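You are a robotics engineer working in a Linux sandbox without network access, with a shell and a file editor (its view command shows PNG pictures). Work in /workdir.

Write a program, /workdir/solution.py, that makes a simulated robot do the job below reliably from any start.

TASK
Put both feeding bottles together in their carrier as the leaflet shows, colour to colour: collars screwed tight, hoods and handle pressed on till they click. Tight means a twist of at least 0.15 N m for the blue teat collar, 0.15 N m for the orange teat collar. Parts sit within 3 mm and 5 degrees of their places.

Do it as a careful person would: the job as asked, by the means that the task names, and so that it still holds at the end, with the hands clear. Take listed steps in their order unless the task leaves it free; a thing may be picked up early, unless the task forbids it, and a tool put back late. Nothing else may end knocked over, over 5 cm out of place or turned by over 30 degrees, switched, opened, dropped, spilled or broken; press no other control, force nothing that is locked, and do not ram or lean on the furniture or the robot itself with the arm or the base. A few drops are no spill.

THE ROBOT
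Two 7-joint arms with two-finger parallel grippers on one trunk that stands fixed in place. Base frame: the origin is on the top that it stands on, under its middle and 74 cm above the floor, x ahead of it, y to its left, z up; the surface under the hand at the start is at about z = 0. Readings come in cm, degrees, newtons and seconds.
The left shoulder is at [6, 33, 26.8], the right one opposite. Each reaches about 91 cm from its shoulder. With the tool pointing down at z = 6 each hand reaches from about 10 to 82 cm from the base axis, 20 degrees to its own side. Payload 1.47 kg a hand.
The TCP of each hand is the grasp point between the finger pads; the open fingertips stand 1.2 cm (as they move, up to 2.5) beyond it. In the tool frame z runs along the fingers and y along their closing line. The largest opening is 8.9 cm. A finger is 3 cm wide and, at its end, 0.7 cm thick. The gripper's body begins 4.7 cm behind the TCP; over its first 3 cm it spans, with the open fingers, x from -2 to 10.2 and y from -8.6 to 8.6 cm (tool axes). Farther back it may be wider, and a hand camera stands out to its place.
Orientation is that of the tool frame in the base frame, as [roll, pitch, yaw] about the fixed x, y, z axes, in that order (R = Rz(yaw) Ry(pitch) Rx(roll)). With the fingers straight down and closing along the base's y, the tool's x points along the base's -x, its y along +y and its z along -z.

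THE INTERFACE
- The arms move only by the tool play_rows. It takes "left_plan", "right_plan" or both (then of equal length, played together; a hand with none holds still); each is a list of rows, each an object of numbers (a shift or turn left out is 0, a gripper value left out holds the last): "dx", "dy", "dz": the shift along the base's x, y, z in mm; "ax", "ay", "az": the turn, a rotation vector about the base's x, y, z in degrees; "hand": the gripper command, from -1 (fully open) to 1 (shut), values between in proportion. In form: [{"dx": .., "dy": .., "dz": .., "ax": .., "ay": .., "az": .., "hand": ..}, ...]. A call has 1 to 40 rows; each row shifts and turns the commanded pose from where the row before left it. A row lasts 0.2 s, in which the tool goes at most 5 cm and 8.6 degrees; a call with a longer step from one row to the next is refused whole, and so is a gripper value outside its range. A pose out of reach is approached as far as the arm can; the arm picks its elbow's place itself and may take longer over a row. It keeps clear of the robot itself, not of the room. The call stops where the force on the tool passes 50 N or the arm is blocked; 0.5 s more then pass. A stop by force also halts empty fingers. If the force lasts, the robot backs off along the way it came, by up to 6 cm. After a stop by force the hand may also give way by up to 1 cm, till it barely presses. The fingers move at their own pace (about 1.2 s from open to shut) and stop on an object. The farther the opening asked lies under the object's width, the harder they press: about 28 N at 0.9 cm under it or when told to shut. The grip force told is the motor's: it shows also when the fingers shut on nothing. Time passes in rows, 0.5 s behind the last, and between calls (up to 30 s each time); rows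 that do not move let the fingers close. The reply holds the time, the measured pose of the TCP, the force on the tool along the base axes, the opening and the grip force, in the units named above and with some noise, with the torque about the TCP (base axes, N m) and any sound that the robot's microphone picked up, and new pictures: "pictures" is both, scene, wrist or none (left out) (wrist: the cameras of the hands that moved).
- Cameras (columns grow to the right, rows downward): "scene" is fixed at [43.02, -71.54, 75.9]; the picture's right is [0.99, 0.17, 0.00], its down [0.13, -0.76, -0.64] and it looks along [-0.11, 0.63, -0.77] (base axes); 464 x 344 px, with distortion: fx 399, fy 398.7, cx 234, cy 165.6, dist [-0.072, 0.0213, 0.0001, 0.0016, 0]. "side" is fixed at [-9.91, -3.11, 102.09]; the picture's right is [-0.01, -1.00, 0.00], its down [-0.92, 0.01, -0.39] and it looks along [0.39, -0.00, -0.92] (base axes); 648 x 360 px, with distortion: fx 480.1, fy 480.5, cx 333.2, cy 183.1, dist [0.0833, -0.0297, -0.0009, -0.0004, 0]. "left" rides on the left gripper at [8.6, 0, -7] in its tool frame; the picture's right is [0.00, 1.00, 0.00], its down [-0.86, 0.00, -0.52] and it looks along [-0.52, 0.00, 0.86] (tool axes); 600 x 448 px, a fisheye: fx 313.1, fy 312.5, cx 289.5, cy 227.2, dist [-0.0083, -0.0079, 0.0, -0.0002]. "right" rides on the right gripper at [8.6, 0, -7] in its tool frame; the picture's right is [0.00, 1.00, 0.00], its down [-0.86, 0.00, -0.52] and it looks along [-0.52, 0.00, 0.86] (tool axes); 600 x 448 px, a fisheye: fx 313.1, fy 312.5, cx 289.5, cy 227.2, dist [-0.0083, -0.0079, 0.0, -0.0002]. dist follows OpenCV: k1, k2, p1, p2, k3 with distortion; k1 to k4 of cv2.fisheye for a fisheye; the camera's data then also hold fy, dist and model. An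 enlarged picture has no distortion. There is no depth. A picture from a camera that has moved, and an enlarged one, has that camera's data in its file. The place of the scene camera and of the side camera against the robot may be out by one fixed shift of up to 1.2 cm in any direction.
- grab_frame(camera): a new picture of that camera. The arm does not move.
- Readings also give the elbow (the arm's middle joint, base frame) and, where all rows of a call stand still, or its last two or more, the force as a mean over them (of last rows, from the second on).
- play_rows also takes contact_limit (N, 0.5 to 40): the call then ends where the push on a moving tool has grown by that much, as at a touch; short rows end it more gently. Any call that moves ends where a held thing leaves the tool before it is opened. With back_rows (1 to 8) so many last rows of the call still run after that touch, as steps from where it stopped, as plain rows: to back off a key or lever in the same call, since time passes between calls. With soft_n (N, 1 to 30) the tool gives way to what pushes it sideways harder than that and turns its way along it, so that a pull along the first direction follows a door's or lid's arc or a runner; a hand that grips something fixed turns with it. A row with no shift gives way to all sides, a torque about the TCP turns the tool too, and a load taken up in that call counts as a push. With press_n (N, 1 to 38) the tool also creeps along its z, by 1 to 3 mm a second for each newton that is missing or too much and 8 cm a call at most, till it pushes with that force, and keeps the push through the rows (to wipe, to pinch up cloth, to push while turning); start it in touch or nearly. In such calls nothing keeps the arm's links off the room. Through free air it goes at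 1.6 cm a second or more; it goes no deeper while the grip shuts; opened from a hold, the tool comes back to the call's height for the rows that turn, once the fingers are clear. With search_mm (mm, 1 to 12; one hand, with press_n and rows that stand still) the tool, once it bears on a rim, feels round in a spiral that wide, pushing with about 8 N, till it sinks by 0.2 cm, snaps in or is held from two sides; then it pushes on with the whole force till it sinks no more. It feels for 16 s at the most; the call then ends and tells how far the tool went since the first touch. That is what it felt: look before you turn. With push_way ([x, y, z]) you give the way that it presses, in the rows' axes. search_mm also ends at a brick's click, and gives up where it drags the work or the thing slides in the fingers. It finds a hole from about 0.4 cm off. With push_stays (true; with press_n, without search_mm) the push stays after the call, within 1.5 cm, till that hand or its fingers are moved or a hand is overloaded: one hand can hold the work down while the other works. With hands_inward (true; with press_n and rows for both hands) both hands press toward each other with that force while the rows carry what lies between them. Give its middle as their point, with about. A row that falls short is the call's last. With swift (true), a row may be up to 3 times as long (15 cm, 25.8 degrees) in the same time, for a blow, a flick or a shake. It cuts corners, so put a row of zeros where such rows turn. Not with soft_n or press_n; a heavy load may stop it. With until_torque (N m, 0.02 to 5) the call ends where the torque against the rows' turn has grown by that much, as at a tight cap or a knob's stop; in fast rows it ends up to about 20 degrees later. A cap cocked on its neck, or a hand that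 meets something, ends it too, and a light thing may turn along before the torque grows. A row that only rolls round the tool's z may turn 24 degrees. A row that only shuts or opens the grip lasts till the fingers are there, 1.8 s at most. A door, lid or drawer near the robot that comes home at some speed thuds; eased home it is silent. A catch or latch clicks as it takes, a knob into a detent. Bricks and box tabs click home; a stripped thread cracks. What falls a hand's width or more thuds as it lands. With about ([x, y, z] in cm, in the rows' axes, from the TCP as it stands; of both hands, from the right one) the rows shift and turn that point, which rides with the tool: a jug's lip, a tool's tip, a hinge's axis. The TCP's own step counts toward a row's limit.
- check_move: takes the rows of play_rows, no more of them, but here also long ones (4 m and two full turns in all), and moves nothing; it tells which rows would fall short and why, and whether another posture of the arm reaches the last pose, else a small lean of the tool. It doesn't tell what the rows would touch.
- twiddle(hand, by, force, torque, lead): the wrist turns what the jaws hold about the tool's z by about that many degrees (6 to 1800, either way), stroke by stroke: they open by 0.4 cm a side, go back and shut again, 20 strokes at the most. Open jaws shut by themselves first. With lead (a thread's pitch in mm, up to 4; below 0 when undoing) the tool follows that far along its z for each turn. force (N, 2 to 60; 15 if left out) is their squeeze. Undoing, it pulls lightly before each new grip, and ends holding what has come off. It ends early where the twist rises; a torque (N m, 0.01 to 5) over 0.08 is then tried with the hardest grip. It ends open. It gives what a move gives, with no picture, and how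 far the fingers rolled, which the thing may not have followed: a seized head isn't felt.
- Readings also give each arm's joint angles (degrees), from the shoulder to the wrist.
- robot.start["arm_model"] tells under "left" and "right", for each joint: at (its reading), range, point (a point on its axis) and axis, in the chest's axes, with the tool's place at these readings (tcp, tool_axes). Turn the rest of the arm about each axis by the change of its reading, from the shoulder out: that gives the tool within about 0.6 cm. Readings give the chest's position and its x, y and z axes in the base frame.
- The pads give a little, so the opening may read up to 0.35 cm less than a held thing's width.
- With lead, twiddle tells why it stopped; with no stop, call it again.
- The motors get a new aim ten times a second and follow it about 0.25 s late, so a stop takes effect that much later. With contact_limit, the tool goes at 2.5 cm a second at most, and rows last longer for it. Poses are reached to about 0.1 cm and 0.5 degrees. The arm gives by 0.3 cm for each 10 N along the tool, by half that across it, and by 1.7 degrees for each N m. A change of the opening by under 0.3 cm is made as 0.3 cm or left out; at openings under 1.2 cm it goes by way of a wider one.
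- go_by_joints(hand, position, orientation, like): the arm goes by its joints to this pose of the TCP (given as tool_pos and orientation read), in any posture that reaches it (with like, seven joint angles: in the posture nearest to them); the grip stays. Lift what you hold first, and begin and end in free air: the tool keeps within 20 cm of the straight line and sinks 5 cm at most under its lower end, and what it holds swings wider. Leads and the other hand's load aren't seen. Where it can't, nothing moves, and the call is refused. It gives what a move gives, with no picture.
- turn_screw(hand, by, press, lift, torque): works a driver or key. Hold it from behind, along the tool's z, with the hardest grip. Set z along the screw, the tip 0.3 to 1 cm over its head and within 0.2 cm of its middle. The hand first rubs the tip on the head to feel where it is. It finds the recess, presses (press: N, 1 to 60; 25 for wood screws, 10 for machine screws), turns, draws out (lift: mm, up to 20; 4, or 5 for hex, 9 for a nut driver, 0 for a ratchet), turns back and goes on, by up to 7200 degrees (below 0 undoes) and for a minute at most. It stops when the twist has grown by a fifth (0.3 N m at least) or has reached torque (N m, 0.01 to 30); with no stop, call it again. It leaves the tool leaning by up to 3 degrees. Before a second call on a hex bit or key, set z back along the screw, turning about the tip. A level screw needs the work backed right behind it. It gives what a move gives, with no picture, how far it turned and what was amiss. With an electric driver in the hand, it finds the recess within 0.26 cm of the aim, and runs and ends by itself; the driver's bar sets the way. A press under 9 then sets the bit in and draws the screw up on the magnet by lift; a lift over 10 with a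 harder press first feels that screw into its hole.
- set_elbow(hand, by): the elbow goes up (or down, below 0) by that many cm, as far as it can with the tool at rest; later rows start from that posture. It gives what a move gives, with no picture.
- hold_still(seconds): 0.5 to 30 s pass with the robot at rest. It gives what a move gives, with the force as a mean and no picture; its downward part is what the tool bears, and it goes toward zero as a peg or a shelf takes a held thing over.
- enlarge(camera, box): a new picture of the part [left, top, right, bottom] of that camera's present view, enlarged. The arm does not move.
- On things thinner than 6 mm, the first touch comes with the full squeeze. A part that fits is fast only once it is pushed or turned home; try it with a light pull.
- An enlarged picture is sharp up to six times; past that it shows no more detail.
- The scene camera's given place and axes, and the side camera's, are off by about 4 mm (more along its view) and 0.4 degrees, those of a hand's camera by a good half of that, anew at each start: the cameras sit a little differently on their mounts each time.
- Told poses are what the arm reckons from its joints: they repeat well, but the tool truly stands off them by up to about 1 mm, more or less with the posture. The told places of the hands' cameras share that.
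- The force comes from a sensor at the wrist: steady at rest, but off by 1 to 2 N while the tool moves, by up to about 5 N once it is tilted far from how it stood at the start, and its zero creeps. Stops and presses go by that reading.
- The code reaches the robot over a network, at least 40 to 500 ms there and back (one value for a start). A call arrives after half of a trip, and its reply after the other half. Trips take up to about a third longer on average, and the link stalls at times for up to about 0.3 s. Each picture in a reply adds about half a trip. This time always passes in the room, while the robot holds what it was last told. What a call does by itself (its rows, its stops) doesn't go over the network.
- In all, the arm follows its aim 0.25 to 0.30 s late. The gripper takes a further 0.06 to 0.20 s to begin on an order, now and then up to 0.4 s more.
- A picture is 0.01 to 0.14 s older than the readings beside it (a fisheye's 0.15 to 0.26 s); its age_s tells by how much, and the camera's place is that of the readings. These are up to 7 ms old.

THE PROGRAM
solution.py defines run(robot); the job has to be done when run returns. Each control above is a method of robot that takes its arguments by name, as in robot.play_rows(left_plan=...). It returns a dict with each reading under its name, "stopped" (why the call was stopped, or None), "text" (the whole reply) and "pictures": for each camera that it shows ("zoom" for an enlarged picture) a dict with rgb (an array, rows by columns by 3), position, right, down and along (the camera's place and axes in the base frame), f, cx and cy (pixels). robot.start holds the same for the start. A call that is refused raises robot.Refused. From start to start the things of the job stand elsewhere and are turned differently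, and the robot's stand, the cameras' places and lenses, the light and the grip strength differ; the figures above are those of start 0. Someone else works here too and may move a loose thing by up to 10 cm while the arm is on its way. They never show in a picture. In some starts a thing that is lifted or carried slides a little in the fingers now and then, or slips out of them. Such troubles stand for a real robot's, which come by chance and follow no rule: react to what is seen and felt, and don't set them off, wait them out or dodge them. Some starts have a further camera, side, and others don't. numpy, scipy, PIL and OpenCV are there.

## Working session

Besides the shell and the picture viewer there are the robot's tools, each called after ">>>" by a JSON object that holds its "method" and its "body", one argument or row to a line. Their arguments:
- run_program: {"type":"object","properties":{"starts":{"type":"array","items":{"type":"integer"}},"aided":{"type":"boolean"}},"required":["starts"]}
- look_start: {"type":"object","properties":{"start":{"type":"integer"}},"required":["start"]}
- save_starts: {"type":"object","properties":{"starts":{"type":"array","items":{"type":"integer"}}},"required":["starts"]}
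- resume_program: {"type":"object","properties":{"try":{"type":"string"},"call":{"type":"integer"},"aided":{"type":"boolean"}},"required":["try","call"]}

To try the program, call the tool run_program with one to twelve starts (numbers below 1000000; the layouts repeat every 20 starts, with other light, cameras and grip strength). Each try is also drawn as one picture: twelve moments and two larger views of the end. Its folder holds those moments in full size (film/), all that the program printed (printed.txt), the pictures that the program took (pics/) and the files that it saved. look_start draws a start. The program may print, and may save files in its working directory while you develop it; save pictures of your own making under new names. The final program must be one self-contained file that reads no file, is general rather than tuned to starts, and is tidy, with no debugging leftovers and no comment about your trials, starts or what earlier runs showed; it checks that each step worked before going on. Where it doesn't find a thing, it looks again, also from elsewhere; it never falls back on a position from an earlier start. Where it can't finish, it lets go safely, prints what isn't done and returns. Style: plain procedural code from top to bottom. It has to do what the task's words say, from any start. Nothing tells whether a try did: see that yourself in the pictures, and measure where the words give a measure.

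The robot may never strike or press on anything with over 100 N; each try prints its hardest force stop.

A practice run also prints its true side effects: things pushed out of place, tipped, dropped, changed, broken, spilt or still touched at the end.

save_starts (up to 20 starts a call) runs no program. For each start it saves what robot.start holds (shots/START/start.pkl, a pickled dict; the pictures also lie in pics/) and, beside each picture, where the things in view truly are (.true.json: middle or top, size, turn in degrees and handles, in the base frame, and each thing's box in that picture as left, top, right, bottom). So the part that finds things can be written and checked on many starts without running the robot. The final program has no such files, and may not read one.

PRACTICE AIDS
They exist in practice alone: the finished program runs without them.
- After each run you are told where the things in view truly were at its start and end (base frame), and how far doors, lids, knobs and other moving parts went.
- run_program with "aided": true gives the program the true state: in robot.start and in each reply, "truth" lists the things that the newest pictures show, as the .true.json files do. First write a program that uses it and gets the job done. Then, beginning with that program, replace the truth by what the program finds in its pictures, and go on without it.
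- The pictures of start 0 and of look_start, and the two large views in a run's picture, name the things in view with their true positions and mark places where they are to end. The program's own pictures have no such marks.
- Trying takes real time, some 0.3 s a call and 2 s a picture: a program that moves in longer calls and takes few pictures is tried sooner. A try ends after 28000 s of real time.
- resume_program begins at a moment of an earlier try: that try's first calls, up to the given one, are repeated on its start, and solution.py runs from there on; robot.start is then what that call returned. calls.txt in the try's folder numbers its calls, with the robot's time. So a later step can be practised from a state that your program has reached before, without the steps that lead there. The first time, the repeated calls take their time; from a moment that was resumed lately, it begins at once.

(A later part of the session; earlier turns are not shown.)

>>> {"method": "run_program", "body": {
  "starts": [71,78,79,80,81,82,83,84],
  "aided": true
}}

```text
start 71: the program ran to its end; ended at 807 s after 394 calls; force stops 0; side effects: none; picture: runs/033_start71/film.png
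truly, at the start (base frame, cm): bottle carrier middle [33.6, 2.4, 1.7], turned 95.0 degrees; blue feeding bottle middle [40.6, 41.1, 5.7], turned -96.0 degrees; vent tube middle [40.8, 33.0, 4.6], turned 84.0 degrees; teat middle [32.0, 25.9, 2.5], turned 84.0 degrees; orange feeding bottle middle [32.2, -39.4, 5.7], turned -95.0 degrees; vent tube middle [40.9, -32.1, 4.6], turned 85.0 degrees; teat middle [33.6, -23.4, 2.5], turned 85.0 degrees; blue teat collar middle [24.3, -37.7, 1.6], turned 85.0 degrees; blue bottle hood middle [25.6, 41.6, 2.7], turned 84.0 degrees; orange teat collar middle [24.1, 27.7, 1.6], turned 84.0 degrees; orange bottle hood middle [25.6, -23.7, 2.7], turned 85.0 degrees; carrier handle middle [40.1, -40.6, 9.7], turned 85.0 degrees; bottle leaflet middle [60.7, 3.6, 13.3], turned -89.0 degrees; green drying tray middle [32.8, 33.8, 3.0], turned -96.0 degrees; purple drying tray middle [32.9, -31.4, 3.0], turned -95.0 degrees
truly, at the end (base frame, cm): bottle carrier middle [34.2, 2.8, 1.7], turned 91.0 degrees; blue feeding bottle middle [34.1, 8.4, 5.8], turned -126.0 degrees; vent tube middle [34.1, 8.4, 8.8], turned 77.0 degrees; teat middle [34.1, 8.4, 13.4], turned 77.0 degrees; orange feeding bottle middle [34.3, -2.7, 5.8], turned -8.0 degrees; vent tube middle [34.3, -2.8, 8.8], turned 33.0 degrees; teat middle [34.3, -2.7, 13.4], turned 63.0 degrees; blue teat collar middle [34.1, 8.4, 11.1], turned -122.0 degrees; blue bottle hood middle [34.1, 8.4, 14.1], turned 83.0 degrees; orange teat collar middle [34.3, -2.7, 11.1], turned -132.0 degrees; orange bottle hood middle [34.3, -2.7, 14.1], turned 79.0 degrees; carrier handle middle [34.2, 2.8, 10.5], turned 85.0 degrees; green drying tray middle [32.8, 33.8, 3.0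], turned -96.0 degrees; purple drying tray middle [32.9, -31.4, 3.0], turned -95.0 degrees

start 78: the program ran to its end; ended at 889 s after 436 calls; force stops 0; side effects: none; picture: runs/033_start78/film.png
truly, at the start (base frame, cm): bottle carrier middle [27.7, 0.6, 1.7], turned -33.0 degrees; blue feeding bottle middle [37.5, 46.9, 5.7], turned -84.0 degrees; vent tube middle [39.4, 39.1, 4.6], turned 96.0 degrees; teat middle [32.4, 30.3, 2.5], turned 96.0 degrees; orange feeding bottle middle [35.7, -36.7, 5.7], turned -81.0 degrees; vent tube middle [42.3, -27.5, 4.6], turned 99.0 degrees; teat middle [33.2, -20.9, 2.5], turned 99.0 degrees; blue teat collar middle [27.7, -37.0, 1.6], turned 99.0 degrees; blue bottle hood middle [22.7, 44.3, 2.7], turned 96.0 degrees; orange teat collar middle [24.3, 30.4, 1.6], turned 96.0 degrees; orange bottle hood middle [25.4, -23.1, 2.7], turned 99.0 degrees; carrier handle middle [43.7, -35.9, 9.7], turned 99.0 degrees; green drying tray middle [31.5, 38.2, 3.0], turned -84.0 degrees; bottle leaflet middle [61.5, 2.4, 13.3], turned -91.0 degrees; purple drying tray middle [34.5, -28.8, 3.0], turned -81.0 degrees
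truly, at the end (base frame, cm): bottle carrier middle [27.8, 0.6, 1.7], turned -34.0 degrees; blue feeding bottle middle [23.2, 3.7, 5.8], turned -88.0 degrees; vent tube middle [23.2, 3.7, 8.8], turned 148.0 degrees; teat middle [23.2, 3.7, 13.4], turned 107.0 degrees; orange feeding bottle middle [32.5, -2.6, 5.8], turned -19.0 degrees; vent tube middle [32.4, -2.5, 8.8], turned 116.0 degrees; teat middle [32.4, -2.6, 13.4], turned 90.0 degrees; blue teat collar middle [23.2, 3.7, 11.1], turned 26.0 degrees; blue bottle hood middle [23.2, 3.7, 14.1], turned 118.0 degrees; orange teat collar middle [32.5, -2.6, 11.1], turned 125.0 degrees; orange bottle hood middle [32.5, -2.6, 14.1], turned -121.0 degrees; carrier handle middle [27.8, 0.6, 10.5], turned 103.0 degrees; green drying tray middle [31.5, 38.2, 3.0], turned -84.0 degrees; purple drying tray middle [35.6, -29.1, 3.0], turned -77.0 degrees

start 79: the program ran to its end; ended at 804 s after 373 calls; force stops 0; side effects: none; picture: runs/033_start79/film.png
truly, at the start (base frame, cm): bottle carrier middle [35.5, -2.8, 1.7], turned -161.0 degrees; blue feeding bottle middle [41.5, 44.5, 5.7], turned -93.0 degrees; vent tube middle [42.1, 36.5, 4.6], turned 87.0 degrees; teat middle [33.6, 29.0, 2.5], turned 87.0 degrees; orange feeding bottle middle [31.7, -37.2, 5.7], turned -91.0 degrees; vent tube middle [39.9, -29.3, 4.6], turned 89.0 degrees; teat middle [32.0, -21.2, 2.5], turned 89.0 degrees; blue teat collar middle [23.8, -36.0, 1.6], turned 89.0 degrees; blue bottle hood middle [26.5, 44.4, 2.7], turned 87.0 degrees; orange teat collar middle [25.7, 30.4, 1.6], turned 87.0 degrees; orange bottle hood middle [24.0, -22.0, 2.7], turned 89.0 degrees; carrier handle middle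 [39.7, -37.8, 9.7], turned 89.0 degrees; bottle leaflet middle [58.9, -1.2, 13.3], turned -84.0 degrees; green drying tray middle [34.1, 37.0, 3.0], turned -93.0 degrees; purple drying tray middle [31.9, -29.2, 3.0], turned -91.0 degrees
truly, at the end (base frame, cm): bottle carrier middle [36.1, -3.1, 1.7], turned -164.0 degrees; blue feeding bottle middle [41.5, -1.7, 5.8], turned -53.0 degrees; vent tube middle [41.5, -1.6, 8.8], turned 76.0 degrees; teat middle [41.5, -1.6, 13.4], turned 74.0 degrees; orange feeding bottle middle [30.8, -4.6, 5.8], turned -103.0 degrees; vent tube middle [30.8, -4.6, 8.8], turned 72.0 degrees; teat middle [30.8, -4.6, 13.4], turned 4.0 degrees; blue teat collar middle [41.5, -1.7, 11.1], turned -118.0 degrees; blue bottle hood middle [41.5, -1.7, 14.1], turned 145.0 degrees; orange teat collar middle [30.8, -4.6, 11.1], turned 126.0 degrees; orange bottle hood middle [30.8, -4.6, 14.1], turned 167.0 degrees; carrier handle middle [36.1, -3.1, 10.5], turned 90.0 degrees; green drying tray middle [34.3, 36.6, 3.0], turned -93.0 degrees; purple drying tray middle [31.8, -29.2, 3.0], turned -91.0 degrees

start 80: the program ran to its end; ended at 955 s after 446 calls; force stops 0; side effects: none; picture: runs/033_start80/film.png
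truly, at the start (base frame, cm): bottle carrier middle [27.1, -0.2, 1.7], turned -7.0 degrees; blue feeding bottle middle [34.4, 38.5, 5.7], turned -66.0 degrees; vent tube middle [38.5, 31.6, 4.6], turned 114.0 degrees; teat middle [34.4, 21.1, 2.5], turned 114.0 degrees; orange feeding bottle middle [31.3, -44.6, 5.7], turned -95.0 degrees; vent tube middle [40.0, -37.3, 4.6], turned 85.0 degrees; teat middle [32.7, -28.6, 2.5], turned 85.0 degrees; blue teat collar middle [23.5, -42.9, 1.6], turned 85.0 degrees; blue bottle hood middle [21.1, 31.6, 2.7], turned 114.0 degrees; orange teat collar middle [26.7, 18.7, 1.6], turned 114.0 degrees; orange bottle hood middle [24.7, -28.9, 2.7], turned 85.0 degrees; carrier handle middle [39.3, -45.8, 9.7], turned 85.0 degrees; bottle leaflet middle [60.8, -11.7, 13.3], turned -89.0 degrees; green drying tray middle [31.2, 28.4, 3.0], turned -66.0 degrees; purple drying tray middle [32.0, -36.6, 3.0], turned -95.0 degrees
truly, at the end (base frame, cm): bottle carrier middle [27.8, -0.5, 1.7], turned -9.0 degrees; blue feeding bottle middle [22.3, 0.3, 5.8], turned -62.0 degrees; vent tube middle [22.3, 0.4, 8.8], turned -167.0 degrees; teat middle [22.3, 0.4, 13.4], turned 132.0 degrees; orange feeding bottle middle [33.4, -1.3, 5.8], turned 11.0 degrees; teat middle [33.4, -1.3, 13.4], turned 76.0 degrees; blue teat collar middle [22.3, 0.3, 11.1], turned 162.0 degrees; blue bottle hood middle [22.3, 0.3, 14.1], turned 102.0 degrees; orange teat collar middle [33.4, -1.3, 11.1], turned -172.0 degrees; orange bottle hood middle [33.4, -1.3, 14.1], turned 66.0 degrees; carrier handle middle [27.8, -0.5, 10.5], turned 90.0 degrees; purple drying tray middle [32.0, -36.6, 3.0], turned -95.0 degrees; green drying tray middle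 [31.7, 27.4, 3.0], turned -67.0 degrees

start 81: the program ran to its end; ended at 810 s after 398 calls; force stops 0; side effects: none; picture: runs/033_start81/film.png
truly, at the start (base frame, cm): bottle carrier middle [32.2, 2.7, 1.7], turned 56.0 degrees; blue feeding bottle middle [40.6, 47.7, 5.7], turned -98.0 degrees; vent tube middle [40.5, 39.7, 4.6], turned 82.0 degrees; teat middle [31.5, 32.8, 2.5], turned 82.0 degrees; orange feeding bottle middle [34.8, -35.4, 5.7], turned -94.0 degrees; vent tube middle [43.3, -28.0, 4.6], turned 86.0 degrees; teat middle [36.0, -19.4, 2.5], turned 86.0 degrees; blue teat collar middle [26.9, -33.8, 1.6], turned 86.0 degrees; blue bottle hood middle [25.6, 48.7, 2.7], turned 82.0 degrees; orange teat collar middle [23.8, 34.9, 1.6], turned 82.0 degrees; orange bottle hood middle [27.9, -19.8, 2.7], turned 86.0 degrees; carrier handle middle [42.7, -36.5, 9.7], turned 86.0 degrees; green drying tray middle [32.6, 40.7, 3.0], turned -98.0 degrees; bottle leaflet middle [62.5, 6.0, 13.3], turned -90.0 degrees; purple drying tray middle [35.4, -27.4, 3.0], turned -94.0 degrees
truly, at the end (base frame, cm): bottle carrier middle [32.5, 3.0, 1.7], turned 54.0 degrees; blue feeding bottle middle [35.9, 7.5, 5.8], turned -24.0 degrees; vent tube middle [35.9, 7.4, 8.8], turned 67.0 degrees; teat middle [35.8, 7.4, 13.4], turned 67.0 degrees; orange feeding bottle middle [29.3, -1.5, 5.8], turned -79.0 degrees; vent tube middle [29.3, -1.5, 8.8], turned 93.0 degrees; teat middle [29.3, -1.5, 13.4], turned 43.0 degrees; blue teat collar middle [35.9, 7.5, 11.1], turned -124.0 degrees; blue bottle hood middle [35.9, 7.5, 14.1], turned 79.0 degrees; orange teat collar middle [29.3, -1.5, 11.1], turned 136.0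 degrees; orange bottle hood middle [42.2, -30.6, 2.6], turned -142.0 degrees; carrier handle middle [43.8, -36.5, 9.7], turned 86.0 degrees; green drying tray middle [32.3, 40.1, 3.0], turned -99.0 degrees; purple drying tray middle [36.3, -27.6, 3.0], turned -93.0 degrees
Stopped: the orange hood cannot be brought to its seat from where it lies. Not done: orange hood, handle.

start 82: the program ran to its end; ended at 920 s after 433 calls; force stops 0; side effects: none; picture: runs/033_start82/film.png
truly, at the start (base frame, cm): bottle carrier middle [38.8, -2.6, 1.7], turned -22.0 degrees; blue feeding bottle middle [34.7, 41.8, 5.7], turned -63.0 degrees; vent tube middle [39.2, 35.1, 4.6], turned 117.0 degrees; teat middle [35.6, 24.4, 2.5], turned 117.0 degrees; orange feeding bottle middle [33.3, -38.4, 5.7], turned -102.0 degrees; vent tube middle [42.7, -32.1, 4.6], turned 78.0 degrees; teat middle [36.5, -22.7, 2.5], turned 78.0 degrees; blue teat collar middle [25.7, -35.8, 1.6], turned 78.0 degrees; blue bottle hood middle [21.8, 34.2, 2.7], turned 117.0 degrees; orange teat collar middle [28.0, 21.7, 1.6], turned 117.0 degrees; orange bottle hood middle [28.5, -22.1, 2.7], turned 78.0 degrees; carrier handle middle [41.0, -40.5, 9.7], turned 78.0 degrees; green drying tray middle [32.0, 31.5, 3.0], turned -63.0 degrees; bottle leaflet middle [62.5, 1.0, 13.3], turned -90.0 degrees; purple drying tray middle [34.9, -30.5, 3.0], turned -102.0 degrees
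truly, at the end (base frame, cm): bottle carrier middle [39.5, -2.7, 1.7], turned -22.0 degrees; blue feeding bottle middle [34.3, -0.6, 5.8], turned -80.0 degrees; vent tube middle [34.3, -0.6, 8.8], turned 172.0 degrees; teat middle [34.4, -0.6, 13.4], turned 112.0 degrees; orange feeding bottle middle [44.7, -4.8, 5.8], turned 154.0 degrees; vent tube middle [44.8, -4.8, 8.8], turned 79.0 degrees; teat middle [44.8, -4.8, 13.4], turned 75.0 degrees; blue teat collar middle [34.3, -0.6, 11.1], turned -86.0 degrees; blue bottle hood middle [34.3, -0.6, 14.1], turned 82.0 degrees; orange teat collar middle [44.7, -4.8, 11.1], turned -166.0 degrees; orange bottle hood middle [44.7, -4.8, 14.1], turned 79.0 degrees; carrier handle middle [39.5, -2.7, 10.5], turned 149.0 degrees; green drying tray middle [32.0, 31.5, 3.0], turned -63.0 degrees; purple drying tray middle [34.9, -30.5, 3.0], turned -102.0 degrees

start 83: the program ran to its end; ended at 759 s after 370 calls; force stops 0; side effects: none; picture: runs/033_start83/film.png
truly, at the start (base frame, cm): bottle carrier middle [32.4, 13.3, 1.7], turned -4.0 degrees; blue feeding bottle middle [39.2, 55.8, 5.7], turned -78.0 degrees; vent tube middle [41.8, 48.2, 4.6], turned 102.0 degrees; teat middle [35.6, 38.7, 2.5], turned 102.0 degrees; orange feeding bottle middle [32.9, -28.9, 5.7], turned -91.0 degrees; vent tube middle [41.0, -21.1, 4.6], turned 89.0 degrees; teat middle [33.1, -12.9, 2.5], turned 89.0 degrees; blue teat collar middle [24.9, -27.8, 1.6], turned 89.0 degrees; blue bottle hood middle [24.7, 51.8, 2.7], turned 102.0 degrees; orange teat collar middle [27.6, 38.1, 1.6], turned 102.0 degrees; orange bottle hood middle [25.1, -13.8, 2.7], turned 89.0 degrees; carrier handle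 middle [40.9, -29.6, 9.7], turned 89.0 degrees; green drying tray middle [34.0, 46.6, 3.0], turned -78.0 degrees; bottle leaflet middle [62.4, 12.6, 13.3], turned -89.0 degrees; purple drying tray middle [33.0, -20.9, 3.0], turned -91.0 degrees
truly, at the end (base frame, cm): bottle carrier middle [33.2, 13.5, 1.7], turned -8.0 degrees; blue feeding bottle middle [27.8, 14.2, 5.8], turned -76.0 degrees; vent tube middle [27.8, 14.2, 8.8], turned -175.0 degrees; teat middle [27.8, 14.2, 13.4], turned 123.0 degrees; orange feeding bottle middle [38.8, 12.8, 5.8], turned 168.0 degrees; teat middle [38.9, 12.8, 13.4], turned 86.0 degrees; blue teat collar middle [27.8, 14.2, 11.1], turned -174.0 degrees; blue bottle hood middle [27.8, 14.2, 14.1], turned 22.0 degrees; orange teat collar middle [38.8, 12.8, 11.1], turned -95.0 degrees; orange bottle hood middle [38.8, 12.8, 14.1], turned 88.0 degrees; carrier handle middle [33.2, 13.5, 10.5], turned 168.0 degrees; green drying tray middle [34.0, 46.6, 3.0], turned -78.0 degrees; purple drying tray middle [33.0, -20.9, 3.0], turned -91.0 degrees

start 84: the program ran to its end; ended at 1026 s after 453 calls; force stops 0; side effects: none; picture: runs/033_start84/film.png
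truly, at the start (base frame, cm): bottle carrier middle [24.5, 5.6, 1.7], turned 125.0 degrees; blue feeding bottle middle [38.1, 40.9, 5.7], turned -100.0 degrees; vent tube middle [37.8, 32.8, 4.6], turned 80.0 degrees; teat middle [28.6, 26.3, 2.5], turned 80.0 degrees; orange feeding bottle middle [29.2, -41.8, 5.7], turned -81.0 degrees; vent tube middle [35.9, -32.7, 4.6], turned 99.0 degrees; teat middle [26.8, -26.0, 2.5], turned 99.0 degrees; blue teat collar middle [21.2, -42.0, 1.6], turned 99.0 degrees; blue bottle hood middle [23.2, 42.4, 2.7], turned 80.0 degrees; orange teat collar middle [20.9, 28.6, 1.6], turned 80.0 degrees; orange bottle hood middle [19.1, -28.2, 2.7], turned 99.0 degrees; carrier handle middle [37.2, -41.1, 9.7], turned 99.0 degrees; bottle leaflet middle [57.5, 1.0, 13.3], turned -90.0 degrees; green drying tray middle [29.9, 34.2, 3.0], turned -100.0 degrees; purple drying tray middle [28.0, -33.9, 3.0], turned -81.0 degrees
truly, at the end (base frame, cm): bottle carrier middle [24.8, 5.4, 1.7], turned 120.0 degrees; blue feeding bottle middle [22.0, 10.3, 5.8], turned -118.0 degrees; vent tube middle [22.0, 10.3, 8.8], turned 90.0 degrees; teat middle [22.0, 10.3, 13.4], turned 85.0 degrees; orange feeding bottle middle [27.6, 0.5, 5.8], turned 31.0 degrees; vent tube middle [27.6, 0.5, 8.8], turned 135.0 degrees; teat middle [27.7, 0.5, 13.4], turned 95.0 degrees; blue teat collar middle [22.0, 10.3, 11.1], turned -66.0 degrees; blue bottle hood middle [22.0, 10.3, 14.1], turned 110.0 degrees; orange teat collar middle [27.6, 0.5, 11.1], turned 101.0 degrees; orange bottle hood middle [27.6, 0.5, 14.1], turned 102.0 degrees; carrier handle middle [24.8, 5.4, 10.5], turned 27.0 degrees; green drying tray middle [29.9, 34.1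, 3.0], turned -100.0 degrees; purple drying tray middle [28.9, -33.9, 3.0], turned -82.0 degrees
```

```bash
cd /workdir; python3 dev/summ.py 033 | cut -c1-1200; tail -40 runs/033_start81/log.txt | cut -c1-200
```

```text
033_start71 fetches 13 #36:DROP D blue bottle t0 | #112:search | #133:search | twist 0.50 | #216:DROP C orange collar t180 | #220:measure_seat collar err [ -8.97 -12.84  10.5 ] | #220:= measure_seat(orange collar) -> False ERR collar -8.97 -12.84 10.50 tilt 0/180 | #220:locate_part collar err [ -8.97 -12.84  10.5 ] | #220:= locate_part(orange collar) -> False ERR collar -8.97 -12.84 10.50 tilt 0/180 | #220:reloc | Gl-45/1.00 | Gl55/1.00 | twist 0.49 | real 1624 cpu 42
033_start78 fetches 16 #111:search | #132:search | #147:thud | #148:DROP C blue collar t0 | #150:reloc | twist 0.66 | #228:thud | #229:DROP C orange collar t180 | #231:reloc | Gl-45/1.00 | Gl55/1.00 | #267:search | twist 0.45 | #364:thud | #365:DROP C orange hood t91 | #369:measure_seat hood err [-2.98 34.81 11.45] | #369:= measure_seat(orange hood) -> False ERR hood -2.98 34.81 11.45 tilt 0/91 | #369:locate_part hood err [-2.98 34.81 11.45] | #369:= locate_part(orange hood) -> False ERR hood -2.98 34.81 11.45 tilt 0/91 | #369:reloc | Gr65/2.40 | #375:locate_part hood err [-0.06 -0.23 -0.61] | Gr-65/2.40 | #397:= measure_seat(orange hood) -> False ERR hood -0.14 -0.06 -0.15 tilt 0/0 | real 1774 cpu 52
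033_start79 fetches 12 #111:search | #132:search | twist 0.43 | #216:search | twist 0.58 | #280:thud | #281:DROP C blue hood t99 | #283:reloc | Gl75/2.40 | #331:DROP C orange hood t0 | real 1601 cpu 40
033_start80 fetches 16 #111:search | #133:search | #148:thud | #149:DROP C blue collar t90 | #151:reloc | Gl55/1.00 | #170:search | #170:reach | twist 0.46 | #231:DROP C orange collar t0 | #235:measure_seat collar err [-12.05 -25.63  10.1 ] | #235:= measure_seat(orange collar) -> False ERR collar -12.05 -25.63 10.10 tilt 0/0 | #235:locate_part collar err [-12.05 -25.63  10.1 ] | #235:= locate_part(orange collar) -> False ERR collar -12.05 -25.63 10.10 tilt 0/0 | #235:reloc | twist 0.58 | #318:thud | #319:DROP C blue hood t91 | #321:reloc | Gl90/2.40 | #336:slid blue hood 0.37 | #367:thud | #368:DROP C orange hood t180 | #372:measure_seat hood err [-0.66 16.51 11.75] | #372:= measure_seat(orange hood) -> False ERR hood -0.66 16.51 11.75 tilt 0/180 | #372:locate_part hood err [-0.66 16.51 11.75] | #372:= locate_part(orange hood) -> False ERR hood -0.66 16.51 11.75 tilt 0/180 | #372:reloc | Gr-45/2.40 | Gr55/2.40 | #429:slid handle 0.34 | real 1893 cpu 49
033_start81 fetches 18 #112:search | #134:search | #149:thud | #150:DROP C blue collar t180 | #152:reloc | Gr-45/1.00 | Gr65/1.00 | #181: it found no way there; nothing moved | #184:reach | #186: it found no way there; nothing moved | #192:search | #195:locate_seat bottle err [-0.42  0.48 -0.  ] | #195:measure_seat collar err [-0.43  0.37 -0.09] | twist 0.46 | #262:thud | #263:DROP C orange collar t0 | #265:reloc | twist 0.58 | #376:thud | #377:DROP C orange hood t91 | #381:measure_seat hood err [-13.01  29.16  11.45] | #381:= measure_seat(orange hood) -> False ERR hood -13.01 29.16 11.45 tilt 0/91 | #381:locate_part hood err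 [-13.01  29.16  11.45] | #381:= locate_part(orange hood) -> False ERR hood -13.01 29.16 11.45 tilt 0/91 | #381:reloc | Gr90/2.40 | Gr45/2.40 | Gr-90/2.40 | #396:!! fit_part(orange hood) Unfinished('the orange hood cannot be brought to its se | real 1661 cpu 47
033_start82 fetches 16 #112:search | #133:search | #154:search | twist 0.55 | #217:thud | #218:DROP C orange collar t0 | #220:reloc | twist 0.66 | #304:thud | #305:DROP C blue hood t91 | #309:measure_seat hood err [  3.5  -20.14  11.45] | #309:= measure_seat(blue hood) -> False ERR hood 3.50 -20.14 11.45 tilt 0/91 | #309:locate_part hood err [  3.5  -20.14  11.45] | #309:= locate_part(blue hood) -> False ERR hood 3.50 -20.14 11.45 tilt 0/91 | #309:reloc | Gl-45/2.40 | #317:= locate_part(blue hood) -> False ERR hood -0.15 0.02 0.15 tilt 180/91 | #322: it found no way there; nothing moved | #330:locate_part hood err [-0.04  0.59  0.1 ] | #330:= locate_part(blue hood) -> False ERR hood -0.04 0.59 0.10 tilt 102/180 | #330:reloc | Gl45/2.40 | #343: it found no way there; nothing moved | Gl45/2.40 | #360: it found no way there; nothing moved | real 1848 cpu 48
033_start83 fetches 12 #111:search | #132:search | twist 0.69 | twist 0.45 | #279:thud | #280:DROP C blue hood t91 | #284:measure_seat hood err [-15.28 -13.94  11.85] | #284:= measure_seat(blue hood) -> False ERR hood -15.28 -13.94 11.85 tilt 0/91 | #284:locate_part hood err [-15.28 -13.94  11.85] | #284:= locate_part(blue hood) -> False ERR hood -15.28 -13.94 11.85 tilt 0/91 | #284:reloc | Gl45/2.40 | real 1459 cpu 43
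033_start84 fetches 19 #112:search | #133:search | twist 0.42 | #214:thud | #215:DROP C orange collar t157 | #219:measure_seat collar err [-12.28 -16.63   9.9 ] | #219:= measure_seat(orange collar) -> False ERR collar -12.28 -16.63 9.90 tilt 0/157 | #219:locate_part collar err [-12.28 -16.63   9.9 ] | #219:= locate_part(orange collar) -> False ERR collar -12.28 -16.63 9.90 tilt 0/157 | #219:reloc | Gl-45/1.00 | Gl65/1.00 | #245:locate_part collar err [-1.08 -1.88  1.45] | #245:= locate_part(orange collar) -> False ERR collar -1.08 -1.88 1.45 tilt 111/180 | #245:reloc | Gl-45/1.00 | #256: it found no way there; nothing moved | Gl45/1.00 | twist 0.46 | #376:thud | #377:DROP C orange hood t91 | #379:reloc | Gr45/2.40 | #385:locate_part hood err [0.56 0.31 0.15] | #385:= locate_part(orange hood) -> False ERR hood 0.56 0.31 0.15 tilt 180/91 | #385:reloc | Gr55/2.40 | #391:locate_part hood err [ 0.01  0.06 -0.45] | Gr65/2.40 | #397:locate_part hood err [ 0.    0.12 -0.45] | #400:locate_part hood err [ 0.08 -0.02 -0.42] | #408:measure_grip hood err [-0.09  0.41  0.05] | #438:search | real 1951 cpu 53
  #378 t751 r n2  p[29.8, -3.3, 24.5] o[13.3, -27.6] F[0.1, 0.1, -0.1] Tz0.03 w6.08/0 J[39, -14, 4, 129, 14, 70, 65]  
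  #379 t752 r n2  p[29.78, -3.35, 25.53] o[13.3, -27.6] F[0.3, 0.2, -0.3] Tz0.04 w6.08/0 J[39, -15, 4, 128, 14, 72, 65]  
  #380 t753 r go_by_joints n0  p[34.04, -4.99, 24.97] o[15.0, -36.3] F[0.1, 0.0, 0.0] Tz0.04 w6.08/0 J[35, -11, 1, 126, 15, 70, 67]  
  #381 t754 r n1 {'pictures': 'wrist'} p[34.01, -5.0, 24.93] o[14.9, -36.3] F[-0.2, 0.1, -0.0] Tz0.03 w6.08/0 J[35, -11, 1, 126, 15, 70, 67]  
 = locate_carrier() -> True ERR carrier -0.01 0.05 -0.00 tilt 0/0
 = locate_seat(orange) -> True ERR bottle -0.10 0.07 0.00 tilt 0/0
 = measure_seat(orange hood) -> False ERR hood -13.01 29.16 11.45 tilt 0/91
 = settle_askew(hood <[29.19 -1.44 11.7 ] l0.0 h0> ((plate,<[32.49  3.05 -0.  ] l0.0 h54>),(boss,<[32.49  3.05 -0.  ] l0.0 h54>),(socket,<[29.19 -1.47  0 -> (<[30.33 -2.34  9.5 ] l13.8 h140>,0.68) 
 = locate_part(orange hood) -> False ERR hood -13.01 29.16 11.45 tilt 0/91
>> relocate(orange hood [29.8 -3.3 24.5])
  #382 t757 r go_by_joints n0  p[31.6, -1.02, 30.98] o[-10.0, 51.3] F[0.0, 0.1, 0.2] Tz0.02 w6.08/0 J[50, -21, 0, 127, 0, 64, 0]  
  #383 t758 r n1 {'pictures': 'wrist'} p[31.63, -1.0, 30.97] o[-9.9, 51.2] F[0.0, 0.2, 0.0] Tz0.03 w6.08/0 J[50, -21, 0, 127, 0, 64, 0]  
>> fetch(orange hood)
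 = choose_grasp(orange hood) -> (right,(-180.00,35,(2.40,4.50,0.90,0.45))) 
  #384 t760 r n1  p[31.63, -1.0, 30.96] o[-9.9, 51.2] F[0.0, 0.2, 0.0] Tz0.02 w6.88/0 J[50, -21, 0, 127, 0, 64, 0]  
  #385 t764 r go_by_joints n0  p[43.51, -33.17, 24.52] o[-54.8, 115.5] F[-0.1, 0.2, 0.1] Tz0.06 w6.88/0 J[-18, 10, -4, 109, 34, 103, -144]  
  #386 t768 r n38 {'contact_limit': 6} p[43.48, -33.05, 17.22] o[-54.6, 115.4] F[-0.1, -0.1, 1.5] Tz0.05 w6.88/0 J[-18, 16, -4, 114, 34, 94, -149] STOP stopped in row 20 (right hand): the force on the
>> fetch(orange hood)
 = choose_grasp(orange hood) -> (right,(-180.00,90,(2.40,4.50,0.90,0.45))) 
  #387 t770 r n3  p[43.5, -33.08, 26.05] o[-54.8, 115.1] F[-0.3, 0.1, -0.1] Tz0.03 w6.88/0 J[-19, 9, -4, 108, 34, 105, -143]  
  #388 t772 r go_by_joints n0  p[43.01, -31.98, 26.04] o[0.1, 115.5] F[0.1, 0.1, 0.1] Tz0.01 w6.88/0 J[2, -20, -1, 131, 0, 68, -113]  
  #389 t780 r n40 {'contact_limit': 6} p[43.07, -31.95, 10.61] o[0.4, 115.5] F[-0.2, 0.2, 4.3] Tz0.01 w6.88/0 J[3, -7, -1, 147, 0, 39, -113]  
  #390 t782 r n2 {'contact_limit': 6} p[43.26, -31.98, 10.59] o[0.9, 115.4] F[0.2, 0.4, 0.8] Tz0.03 w6.88/0 J[3, -7, -1, 147, -1, 39, -112] STOP stopped in row 2 (right hand): the force on the tool ch
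>> fetch(orange hood)
 = choose_grasp(orange hood) -> (right,(-180.00,45,(2.40,4.50,0.90,0.45))) 
  #391 t784 r n5  p[43.2, -31.96, 26.01] o[0.8, 115.5] F[0.3, 0.3, -0.1] Tz0.01 w6.88/0 J[3, -20, -1, 132, -1, 67, -112]  
  #392 t786 r go_by_joints n0  p[43.47, -33.06, 26.0] o[-44.8, 115.4] F[0.0, 0.4, 0.2] Tz0.07 w6.88/0 J[-12, 3, -8, 112, 30, 98, -140]  
  #393 t791 r n40 {'contact_limit': 6} p[43.54, -33.04, 16.74] o[-44.7, 115.3] F[-0.2, 0.3, 0.9] Tz0.06 w6.88/0 J[-16, 10, -2, 119, 30, 85, -146] STOP stopped in row 26 (right hand): the force on the 
>> fetch(orange hood)
 = choose_grasp(orange hood) -> (right,(0.00,-90,(2.40,4.50,0.90,0.45))) 
  #394 t794 r n3  p[43.45, -33.03, 26.02] o[-44.7, 115.2] F[0.0, 0.5, -0.1] Tz0.09 w6.88/0 J[-17, 3, -2, 112, 30, 97, -140]  
  #395 t798 r go_by_joints n0  p[42.98, -31.93, 25.95] o[0.0, -64.7] F[-0.1, 0.1, 0.1] Tz0.02 w6.88/0 J[0, -20, 1, 132, 0, 68, 65]  
  #396 t806 r n40 {'contact_limit': 6} p[43.06, -31.99, 13.8] o[-0.3, -64.7] F[0.3, 0.1, 1.1] Tz0.02 w6.88/0 J[0, -11, 2, 145, 0, 46, 66] STOP stopped in row 34 (right hand): the force on the tool cha
>> fetch(orange hood)
!! choose_grasp(orange hood) Unfinished('the orange hood cannot be brought to its seat from where it lies')
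!! fetch(orange hood) Unfinished('the orange hood cannot be brought to its seat from where it lies')
!! fit_part(orange hood) Unfinished('the orange hood cannot be brought to its seat from where it lies')
  #397 t808 r n3  p[42.91, -31.99, 23.0] o[-0.2, -64.7] F[0.1, 0.0, 0.0] Tz0.02 w6.88/0 J[0, -19, 2, 136, 0, 63, 65]  
  #398 t810 r go_by_joints n0  p[33.01, -45.09, 31.98] o[-0.1, 0.0] F[0.0, 0.1, 0.0] Tz0.02 w6.88/0 J[-23, -36, 0, 133, 0, 82, -23]  
real 1661 cpu 47
```

```bash
cd /workdir && awk '/#309 /,/#345 /' runs/033_start82/log.txt | cut -c1-200 | grep -v "^<<"; echo; awk '/#377 /,/#410 /' runs/033_start84/log.txt | cut -c1-200| grep -v "^<<"
```

```text
  #309 t675 l n1 {'pictures': 'wrist'} p[36.5, 4.98, 24.98] o[15.0, 67.6] F[-0.1, 0.3, -0.1] Tz0.00 w6.12/0 J[34, -14, 1, 129, 16, 62, 95]  
 = locate_carrier() -> True ERR carrier 0.04 0.02 -0.00 tilt 0/0
 = locate_seat(blue) -> True ERR bottle 0.06 0.05 0.00 tilt 0/0
 = measure_seat(blue hood) -> False ERR hood 3.50 -20.14 11.45 tilt 0/91
 = settle_askew(hood <[34.2  -0.54 11.7 ] l0.0 h0> ((plate,<[39.44 -2.68 -0.  ] l0.0 h158>),(boss,<[39.44 -2.68 -0.  ] l0.0 h158>),(socket,<[44.62 -4.81  -> (<[34.39 -0.65 14.49] l160.7 h80>,0.64) 
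 = locate_part(blue hood) -> False ERR hood 3.50 -20.14 11.45 tilt 0/91
>> relocate(blue hood [34.86  1.07 24.54])
  #310 t679 l go_by_joints n0  p[36.84, -1.15, 30.97] o[-10.0, -47.9] F[-0.1, 0.7, 0.0] Tz-0.01 w6.12/0 J[45, -11, 2, 118, 0, 63, 0]  
  #311 t680 l n1 {'pictures': 'wrist'} p[36.85, -1.14, 30.97] o[-10.0, -47.8] F[-0.1, 0.8, 0.0] Tz-0.01 w6.12/0 J[45, -11, 2, 118, 0, 63, 0]  
>> fetch(blue hood)
 = choose_grasp(blue hood) -> (left,(270,-45,(2.40,4.50,0.90,0.45))) 
  #312 t682 l n1  p[36.85, -1.14, 30.96] o[-10.0, -47.8] F[-0.0, 0.8, 0.1] Tz-0.02 w6.90/0 J[45, -11, 2, 118, 0, 63, 0]  
  #313 t685 l go_by_joints n0  p[30.89, 20.15, 12.01] o[-45.2, -90.0] F[-0.2, 0.6, -0.9] Tz0.02 w6.90/0 J[7, -25, -10, 167, 53, 54, -131]  
  #314 t686 l n1 {'pictures': 'wrist'} p[30.9, 20.12, 12.03] o[-45.1, -90.0] F[-0.2, 0.5, -0.8] Tz0.04 w6.90/0 J[7, -25, -10, 167, 53, 54, -131]  
 = settle_askew(hood <[30.86 19.58  5.1 ] l180.0 h-180> ()) -> (<[31.12 18.71  1.04] l24.1 h105>,0.67) 
 = locate_part(blue hood) -> True ERR hood -0.15 0.02 0.15 tilt 180/91
  #315 t688 l n2  p[30.5, 20.15, 10.86] o[-45.1, -90.0] F[0.1, 0.2, -0.6] Tz-0.01 w6.90/0 J[7, -23, -10, 168, 55, 52, -133]  
  #316 t692 l n17 {'contact_limit': 5} p[30.55, 20.17, 4.65] o[-44.6, -90.0] F[0.1, 0.3, -0.4] Tz0.00 w6.90/0 J[12, -6, -11, 166, 70, 46, -152]  
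  #317 t693 l n1 {'pictures': 'wrist'} p[30.53, 20.17, 4.65] o[-44.6, -90.0] F[0.0, 0.5, -0.5] Tz0.01 w6.90/0 J[12, -6, -11, 166, 70, 46, -152]  
 = settle_askew(hood <[30.55 19.62  5.1 ] l180.0 h-180> ()) -> (<[30.3  19.1   6.07] l160.2 h78>,0.58) 
 = locate_part(blue hood) -> False ERR hood -0.15 0.02 0.15 tilt 180/91
  #318 t695 l n2  p[30.56, 20.18, 4.67] o[-44.6, -90.1] F[0.3, 0.4, 0.1] Tz-0.02 w4.33/8 J[12, -6, -11, 166, 70, 46, -152]  
  #319 t696 l n1 {'pictures': 'wrist'} p[30.55, 20.18, 4.67] o[-44.6, -90.1] F[0.8, 0.4, 0.5] Tz0.02 w4.33/8 J[12, -6, -11, 166, 70, 46, -152]  
 = seen_grip(blue hood <[0.7  0.   0.08] l44.6 h180>) -> (<[ 0.68 -0.09 -0.47] l32.5 h180>,0.61) 
  #320 t698 l n4  p[30.5, 20.17, 6.6] o[-44.6, -90.0] F[0.1, 0.7, -0.7] Tz-0.01 w4.33/7 J[11, -12, -11, 167, 65, 47, -145]  
>> set_down(left blue hood <[21.9  35.72  3.41] l134.6 h-90>)
  #321 t699 l n1  p[30.48, 20.22, 9.55] o[-44.5, -90.0] F[0.1, 0.3, -0.6] Tz-0.01 w4.33/8 J[9, -20, -10, 168, 58, 50, -136]  
  #322 go_by_joints REFUSED it found no way there; nothing moved
  #323 t706 l n28  p[21.94, 35.68, 9.54] o[44.9, 90.0] F[-0.2, 0.1, -0.6] Tz0.03 w4.33/8 J[-38, -21, -11, 167, 25, 71, 25]  
  #324 t710 l n17 {'contact_limit': 4} p[21.94, 35.68, 3.43] o[45.8, 90.2] F[-0.4, 0.6, -1.4] Tz0.05 w4.33/8 J[-34, -3, -12, 166, 33, 58, 14]  
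  #325 t712 l n2  p[21.95, 35.7, 3.43] o[45.8, 90.2] F[-0.1, 0.4, -0.7] Tz0.02 w6.08/0 J[-34, -3, -12, 166, 33, 58, 14]  
  #326 t713 l n4  p[21.91, 35.71, 10.95] o[45.7, 90.3] F[-0.2, 0.3, -0.6] Tz0.02 w6.08/0 J[-38, -23, -12, 166, 24, 74, 27]  
>> fetch(blue hood)
 = choose_grasp(blue hood) -> (left,(90.10,35,(2.40,4.50,0.90,0.45))) 
  #327 t716 l n3  p[21.93, 35.67, 15.51] o[45.7, 89.7] F[0.0, 0.2, -0.9] Tz0.00 w6.86/0 J[-39, -32, -12, 163, 22, 84, 32]  
  #328 t719 l go_by_joints n0  p[21.89, 32.16, 15.51] o[-66.8, 90.6] F[-0.1, 0.4, 0.3] Tz0.00 w6.86/0 J[29, -12, 27, 158, -27, 92, 158]  
  #329 t720 l n3  p[21.79, 32.22, 10.39] o[-66.5, 89.5] F[-0.1, 0.4, 0.2] Tz0.02 w6.86/0 J[27, 0, 27, 158, -31, 84, 167]  
  #330 t721 l n1 {'pictures': 'wrist'} p[21.79, 32.23, 10.41] o[-66.4, 89.5] F[-0.0, 0.3, 0.2] Tz0.01 w6.86/0 J[27, 0, 27, 158, -31, 84, 167]  
 = settle_askew(hood <[21.85 36.49  3.27] l101.7 h-90> ()) -> (<[22.02 31.78  2.21] l88.0 h92>,0.56) 
 = locate_part(blue hood) -> False ERR hood -0.04 0.59 0.10 tilt 102/180
>> relocate(blue hood [21.85 36.49  3.27])
  #331 t726 l go_by_joints n0  p[32.36, 38.85, 31.03] o[-10.0, 12.3] F[-0.2, 0.7, 0.2] Tz-0.02 w6.86/0 J[-12, -51, 0, 146, 0, 75, 0]  
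  #332 t727 l n1 {'pictures': 'wrist'} p[32.36, 38.83, 30.99] o[-9.9, 12.4] F[-0.1, 0.6, 0.2] Tz-0.02 w6.86/0 J[-12, -51, 0, 146, 0, 75, 0]  
>> fetch(blue hood)
 = choose_grasp(blue hood) -> (left,(10,45,(2.40,4.50,0.90,0.45))) 
  #333 t729 l go_by_joints n0  p[22.58, 33.65, 12.05] o[45.3, 10.1] F[0.3, -0.7, -0.6] Tz-0.07 w6.86/0 J[-8, -8, 2, 149, 3, 84, 2]  
  #334 t730 l n1 {'pictures': 'wrist'} p[22.62, 33.69, 12.08] o[45.1, 10.1] F[0.2, -0.6, -0.6] Tz-0.08 w6.86/0 J[-8, -8, 2, 149, 3, 84, 2]  
 = locate_part(blue hood) -> True ERR hood 0.15 0.09 0.05 tilt 180/180
  #335 t731 l n2  p[22.49, 33.81, 10.87] o[45.2, 10.2] F[0.2, -0.7, -0.7] Tz-0.08 w6.86/0 J[-8, -6, 2, 149, 2, 81, 2]  
  #336 t736 l n17 {'contact_limit': 5} p[22.7, 33.8, 4.61] o[44.8, 9.5] F[0.1, -0.6, -0.7] Tz-0.06 w6.86/0 J[-8, 4, 2, 151, 2, 68, 1]  
  #337 t736 l n1 {'pictures': 'wrist'} p[22.71, 33.8, 4.62] o[44.8, 9.5] F[0.1, -0.6, -0.7] Tz-0.04 w6.86/0 J[-8, 4, 2, 151, 2, 68, 1]  
 = locate_part(blue hood) -> True ERR hood -0.32 -0.03 0.05 tilt 180/180
  #338 t738 l n3 {'contact_limit': 5} p[22.14, 33.7, 4.62] o[44.8, 10.0] F[0.4, -0.8, -0.9] Tz-0.09 w6.86/0 J[-8, 3, 2, 152, 2, 68, 1]  
  #339 t740 l n2  p[22.16, 33.71, 4.64] o[44.8, 10.0] F[0.1, -0.5, -0.2] Tz-0.09 w4.37/7 J[-8, 3, 2, 152, 2, 68, 1]  
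  #340 t741 l n1 {'pictures': 'wrist'} p[22.16, 33.7, 4.64] o[44.8, 10.0] F[0.1, -0.4, 0.3] Tz-0.07 w4.37/7 J[-8, 3, 2, 152, 2, 68, 1]  
 = seen_grip(blue hood <[-0.74  0.    0.09] l44.8 h-0>) -> (<[-0.86 -0.02  0.25] l46.8 h0>,0.78) 
  #341 t742 l n4  p[22.12, 33.69, 6.66] o[45.1, 10.2] F[0.1, -0.5, -0.8] Tz-0.06 w4.37/6 J[-8, 0, 2, 152, 2, 72, 1]  
>> set_down(left blue hood <[21.81 36.13  3.25] l134.8 h-90>)
  #342 t744 l n2  p[22.08, 33.68, 10.99] o[45.1, 10.2] F[0.2, -0.4, -0.7] Tz-0.06 w4.45/4 J[-8, -7, 2, 150, 2, 81, 2]  
  #343 go_by_joints REFUSED it found no way there; nothing moved
  #344 t750 l n26  p[21.76, 36.1, 10.93] o[-45.3, -89.9] F[0.1, 0.3, -0.7] Tz-0.01 w4.37/6 J[-12, -30, -42, 166, 11, 70, -141]  
  #345 t751 l n2  p[21.88, 36.14, 9.0] o[-45.3, -89.8] F[0.0, 0.4, -0.8] Tz0.00 w4.37/6 J[-9, -25, -44, 167, 13, 66, -144]  

  #377 t854 r n2 {'pictures': 'scene'} p[27.91, -11.81, 26.39] o[33.1, 1.1] F[-0.4, -0.5, 0.3] Tz0.01 w4.07/0 J[26, -10, 3, 122, 16, 96, 26]  
DROP C orange hood [ 28. -12.  26.] [('orange bottle hood', [30.4, -32.6, 2.6], 91)]
  #378 t856 r n2  p[27.9, -11.78, 26.39] o[33.1, 1.1] F[-0.4, -0.5, 0.4] Tz0.00 w6.07/0 J[26, -10, 3, 122, 16, 96, 26]  
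  #379 t857 r n2  p[27.86, -11.8, 27.35] o[33.0, 1.1] F[-0.6, -0.3, 0.2] Tz0.02 w6.07/0 J[26, -10, 3, 121, 17, 98, 27]  
>> relocate(orange hood [ 27.91 -11.81  26.39])
  #380 t858 r go_by_joints n0  p[30.03, -9.75, 30.99] o[-10.0, 44.0] F[-0.6, -0.6, 0.1] Tz0.00 w6.07/0 J[42, -37, 1, 138, 0, 68, 0]  
  #381 t860 r n1 {'pictures': 'wrist'} p[30.03, -9.76, 30.97] o[-10.0, 43.9] F[-0.6, -0.5, 0.2] Tz0.01 w6.07/0 J[42, -37, 1, 138, 0, 68, 0]  
>> fetch(orange hood)
 = choose_grasp(orange hood) -> (right,(20,45,(2.40,4.50,0.90,0.45))) 
  #382 t862 r n1  p[30.03, -9.76, 30.96] o[-10.0, 43.9] F[-0.6, -0.5, 0.2] Tz0.00 w6.88/0 J[42, -37, 1, 138, 0, 68, 0]  
  #383 t864 r go_by_joints n0  p[31.46, -32.21, 23.0] o[44.8, 19.8] F[-0.5, -0.3, 0.3] Tz0.06 w6.88/0 J[10, -3, 0, 123, -7, 104, -9]  
  #384 t870 r n29 {'contact_limit': 6} p[31.52, -32.12, 12.05] o[45.0, 20.4] F[-0.4, -0.3, 0.4] Tz0.04 w6.88/0 J[10, 6, 0, 132, -7, 86, -7]  
  #385 t871 r n1 {'pictures': 'wrist'} p[31.52, -32.12, 12.06] o[44.9, 20.4] F[-0.5, -0.3, 0.5] Tz0.04 w6.88/0 J[10, 6, 0, 132, -7, 86, -7]  
 = settle_askew(hood <[ 30.96 -32.29   5.1 ] l180.0 h-180> ((handle,<[ 37.66 -41.02   0.6 ] l0.0 h-0>))) -> (<[ 31.05 -32.19   6.77] l158.2 h8>,0.54) 
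 = locate_part(orange hood) -> False ERR hood 0.56 0.31 0.15 tilt 180/91
>> relocate(orange hood [ 30.96 -32.29   5.1 ])
  #386 t874 r n4  p[31.43, -32.1, 23.04] o[45.0, 20.1] F[-0.5, -0.3, 0.4] Tz0.05 w6.88/0 J[10, -3, 0, 123, -7, 104, -9]  
  #387 t876 r go_by_joints n0  p[33.91, -32.2, 31.01] o[-10.1, 1.5] F[-0.7, -0.5, 0.1] Tz0.01 w6.88/0 J[1, -49, 0, 145, 0, 73, 0]  
  #388 t877 r n1 {'pictures': 'wrist'} p[33.92, -32.2, 31.0] o[-10.0, 1.6] F[-0.7, -0.4, 0.1] Tz0.01 w6.88/0 J[1, -49, 0, 145, 0, 73, 0]  
>> fetch(orange hood)
 = choose_grasp(orange hood) -> (right,(180.00,55,(2.40,4.50,0.90,0.45))) 
  #389 t882 r go_by_joints n0  p[30.0, -30.91, 10.96] o[-34.9, -78.6] F[-0.5, -0.4, 0.5] Tz0.06 w6.88/0 J[24, -26, 7, 166, -35, 58, 133]  
  #390 t883 r n2  p[29.95, -30.87, 9.9] o[-34.8, -78.5] F[-0.8, -0.4, 0.4] Tz0.07 w6.88/0 J[24, -24, 7, 166, -36, 56, 134]  
  #391 t884 r n1 {'pictures': 'wrist'} p[29.96, -30.86, 9.91] o[-34.8, -78.5] F[-0.7, -0.4, 0.5] Tz0.07 w6.88/0 J[24, -24, 7, 166, -36, 56, 134]  
 = settle_askew(hood <[ 30.79 -34.9    2.66] l90.0 h101> ((handle,<[ 37.66 -41.02   0.6 ] l0.0 h-0>))) -> (<[ 30.83 -34.82   2.5 ] l98.7 h100>,0.95) 
 = locate_part(orange hood) -> True ERR hood 0.01 0.06 -0.45 tilt 99/91
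  #392 t886 r n3  p[29.89, -30.76, 8.02] o[-43.0, -89.1] F[-0.6, -0.3, 0.2] Tz0.06 w6.88/0 J[22, -18, 18, 170, -49, 53, 161]  
  #393 t890 r n14 {'contact_limit': 5} p[29.9, -30.7, 3.55] o[-43.0, -89.0] F[-0.6, -0.1, 1.7] Tz0.06 w6.88/0 J[18, -4, 19, 167, -60, 50, 174] STOP stopped in row 13 (right hand): the force on the too
>> fetch(orange hood)
 = choose_grasp(orange hood) -> (right,(-167.89,65,(2.40,4.50,0.90,0.45))) 
  #394 t892 r n3  p[29.89, -30.7, 11.03] o[-42.8, -88.9] F[-0.6, -0.5, 0.7] Tz0.07 w6.88/0 J[24, -26, 18, 169, -42, 58, 152]  
  #395 t894 r go_by_joints n0  p[30.13, -30.87, 11.02] o[-33.8, -79.6] F[-0.5, 0.0, 0.6] Tz0.04 w6.88/0 J[23, -26, 7, 165, -33, 58, 132]  
  #396 t895 r n2  p[30.05, -30.94, 9.66] o[-33.5, -79.7] F[-0.5, -0.4, 0.4] Tz0.06 w6.88/0 J[22, -24, 7, 166, -35, 55, 134]  
  #397 t896 r n1 {'pictures': 'wrist'} p[30.07, -30.93, 9.68] o[-33.5, -79.7] F[-0.5, -0.3, 0.5] Tz0.06 w6.88/0 J[22, -24, 7, 166, -35, 54, 134]  
 = locate_part(orange hood) -> True ERR hood 0.00 0.12 -0.45 tilt 99/91
  #398 t897 r n2  p[30.14, -30.8, 8.52] o[-34.0, -79.1] F[-0.5, -0.1, 0.6] Tz0.05 w6.88/0 J[21, -21, 8, 166, -37, 52, 136]  
  #399 t901 r n15 {'contact_limit': 5} p[30.15, -30.79, 3.03] o[-33.5, -79.3] F[-0.5, -0.5, 0.4] Tz0.04 w6.88/0 J[17, -6, 9, 166, -49, 42, 149]  
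  #400 t902 r n1 {'pictures': 'wrist'} p[30.14, -30.8, 3.04] o[-33.5, -79.3] F[-0.4, -0.4, 0.4] Tz0.03 w6.88/0 J[17, -6, 9, 166, -49, 42, 149]  
 = settle_askew(hood <[ 30.83 -34.76   2.5 ] l98.7 h101> ((handle,<[ 37.66 -41.02   0.6 ] l0.0 h-0>))) -> (<[ 30.9  -34.89   2.62] l101.0 h100>,0.76) 
 = locate_part(orange hood) -> True ERR hood 0.08 -0.02 -0.42 tilt 101/91
  #401 t904 r n2 {'contact_limit': 5} p[30.2, -30.93, 2.99] o[-36.0, -79.6] F[-0.5, -0.3, 0.4] Tz0.05 w6.88/0 J[17, -5, 10, 165, -50, 44, 152]  
  #402 t907 r n2  p[30.22, -30.87, 3.2] o[-36.3, -79.6] F[-1.7, -0.6, 6.6] Tz0.05 w4.37/9 J[18, -5, 11, 164, -50, 45, 152]  
  #403 t908 r n1 {'pictures': 'wrist'} p[30.22, -30.87, 3.2] o[-36.3, -79.6] F[-1.7, -1.0, 7.9] Tz0.03 w4.37/9 J[18, -5, 11, 164, -50, 45, 152]  
 = seen_grip(orange hood <[2.95 0.   2.88] l115.3 h-180>) -> (<[ 2.8  -0.03  3.15] l125.5 h180>,0.85) 
  #404 t910 r n4  p[30.12, -30.9, 4.95] o[-36.1, -79.5] F[-0.4, -0.3, 0.1] Tz0.04 w4.32/9 J[18, -10, 11, 165, -45, 47, 147]  
>> put_in(right orange hood)
>> aim(right orange hood)
  #405 t912 r n7  p[30.1, -30.93, 27.45] o[-36.1, -79.5] F[-0.1, -0.4, -0.1] Tz0.02 w4.32/9 J[27, -41, 7, 148, -28, 87, 116]  
  #406 t915 r go_by_joints n0  p[27.48, -0.5, 27.52] o[54.3, -80.1] F[-0.3, -0.8, 0.1] Tz-0.02 w4.32/9 J[47, -34, -9, 154, 61, 47, 79]  
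  #407 t917 r n3  p[27.56, -0.63, 21.72] o[54.6, -80.0] F[-0.3, -0.4, 0.3] Tz-0.01 w4.32/9 J[49, -27, -12, 158, 70, 43, 65]  
  #408 t918 r n1 {'pictures': 'wrist'} p[27.56, -0.62, 21.71] o[54.7, -80.0] F[-0.3, -0.5, 0.4] Tz-0.02 w4.32/9 J[49, -27, -12, 158, 70, 43, 65]  
 = seen_grip(orange hood <[ 2.8  -0.03  3.15] l125.5 h180>) -> (<[ 2.85 -0.02  3.13] l126.2 h180>,0.84) 
 = measure_grip(orange hood) -> 0.00 ERR hood -0.09 0.41 0.05 tilt 0/1
 = locate_carrier() -> True ERR carrier 0.04 0.08 0.00 tilt 0/0
 = locate_seat(orange) -> True ERR bottle 0.00 0.01 0.00 tilt 0/0
  #409 t920 r n3  p[27.68, -0.4, 20.69] o[54.6, -80.0] F[-0.3, -0.6, 0.3] Tz-0.02 w4.32/8 J[50, -25, -12, 157, 73, 43, 62]  
  #410 t924 r n14 {'contact_limit': 4} p[27.7, -0.29, 16.44] o[54.1, -80.0] F[-0.2, -0.7, 0.1] Tz-0.01 w4.53/13 J[51, -17, -13, 158, 81, 42, 51] STOP stopped in row 13 (right hand): the force on the t
```

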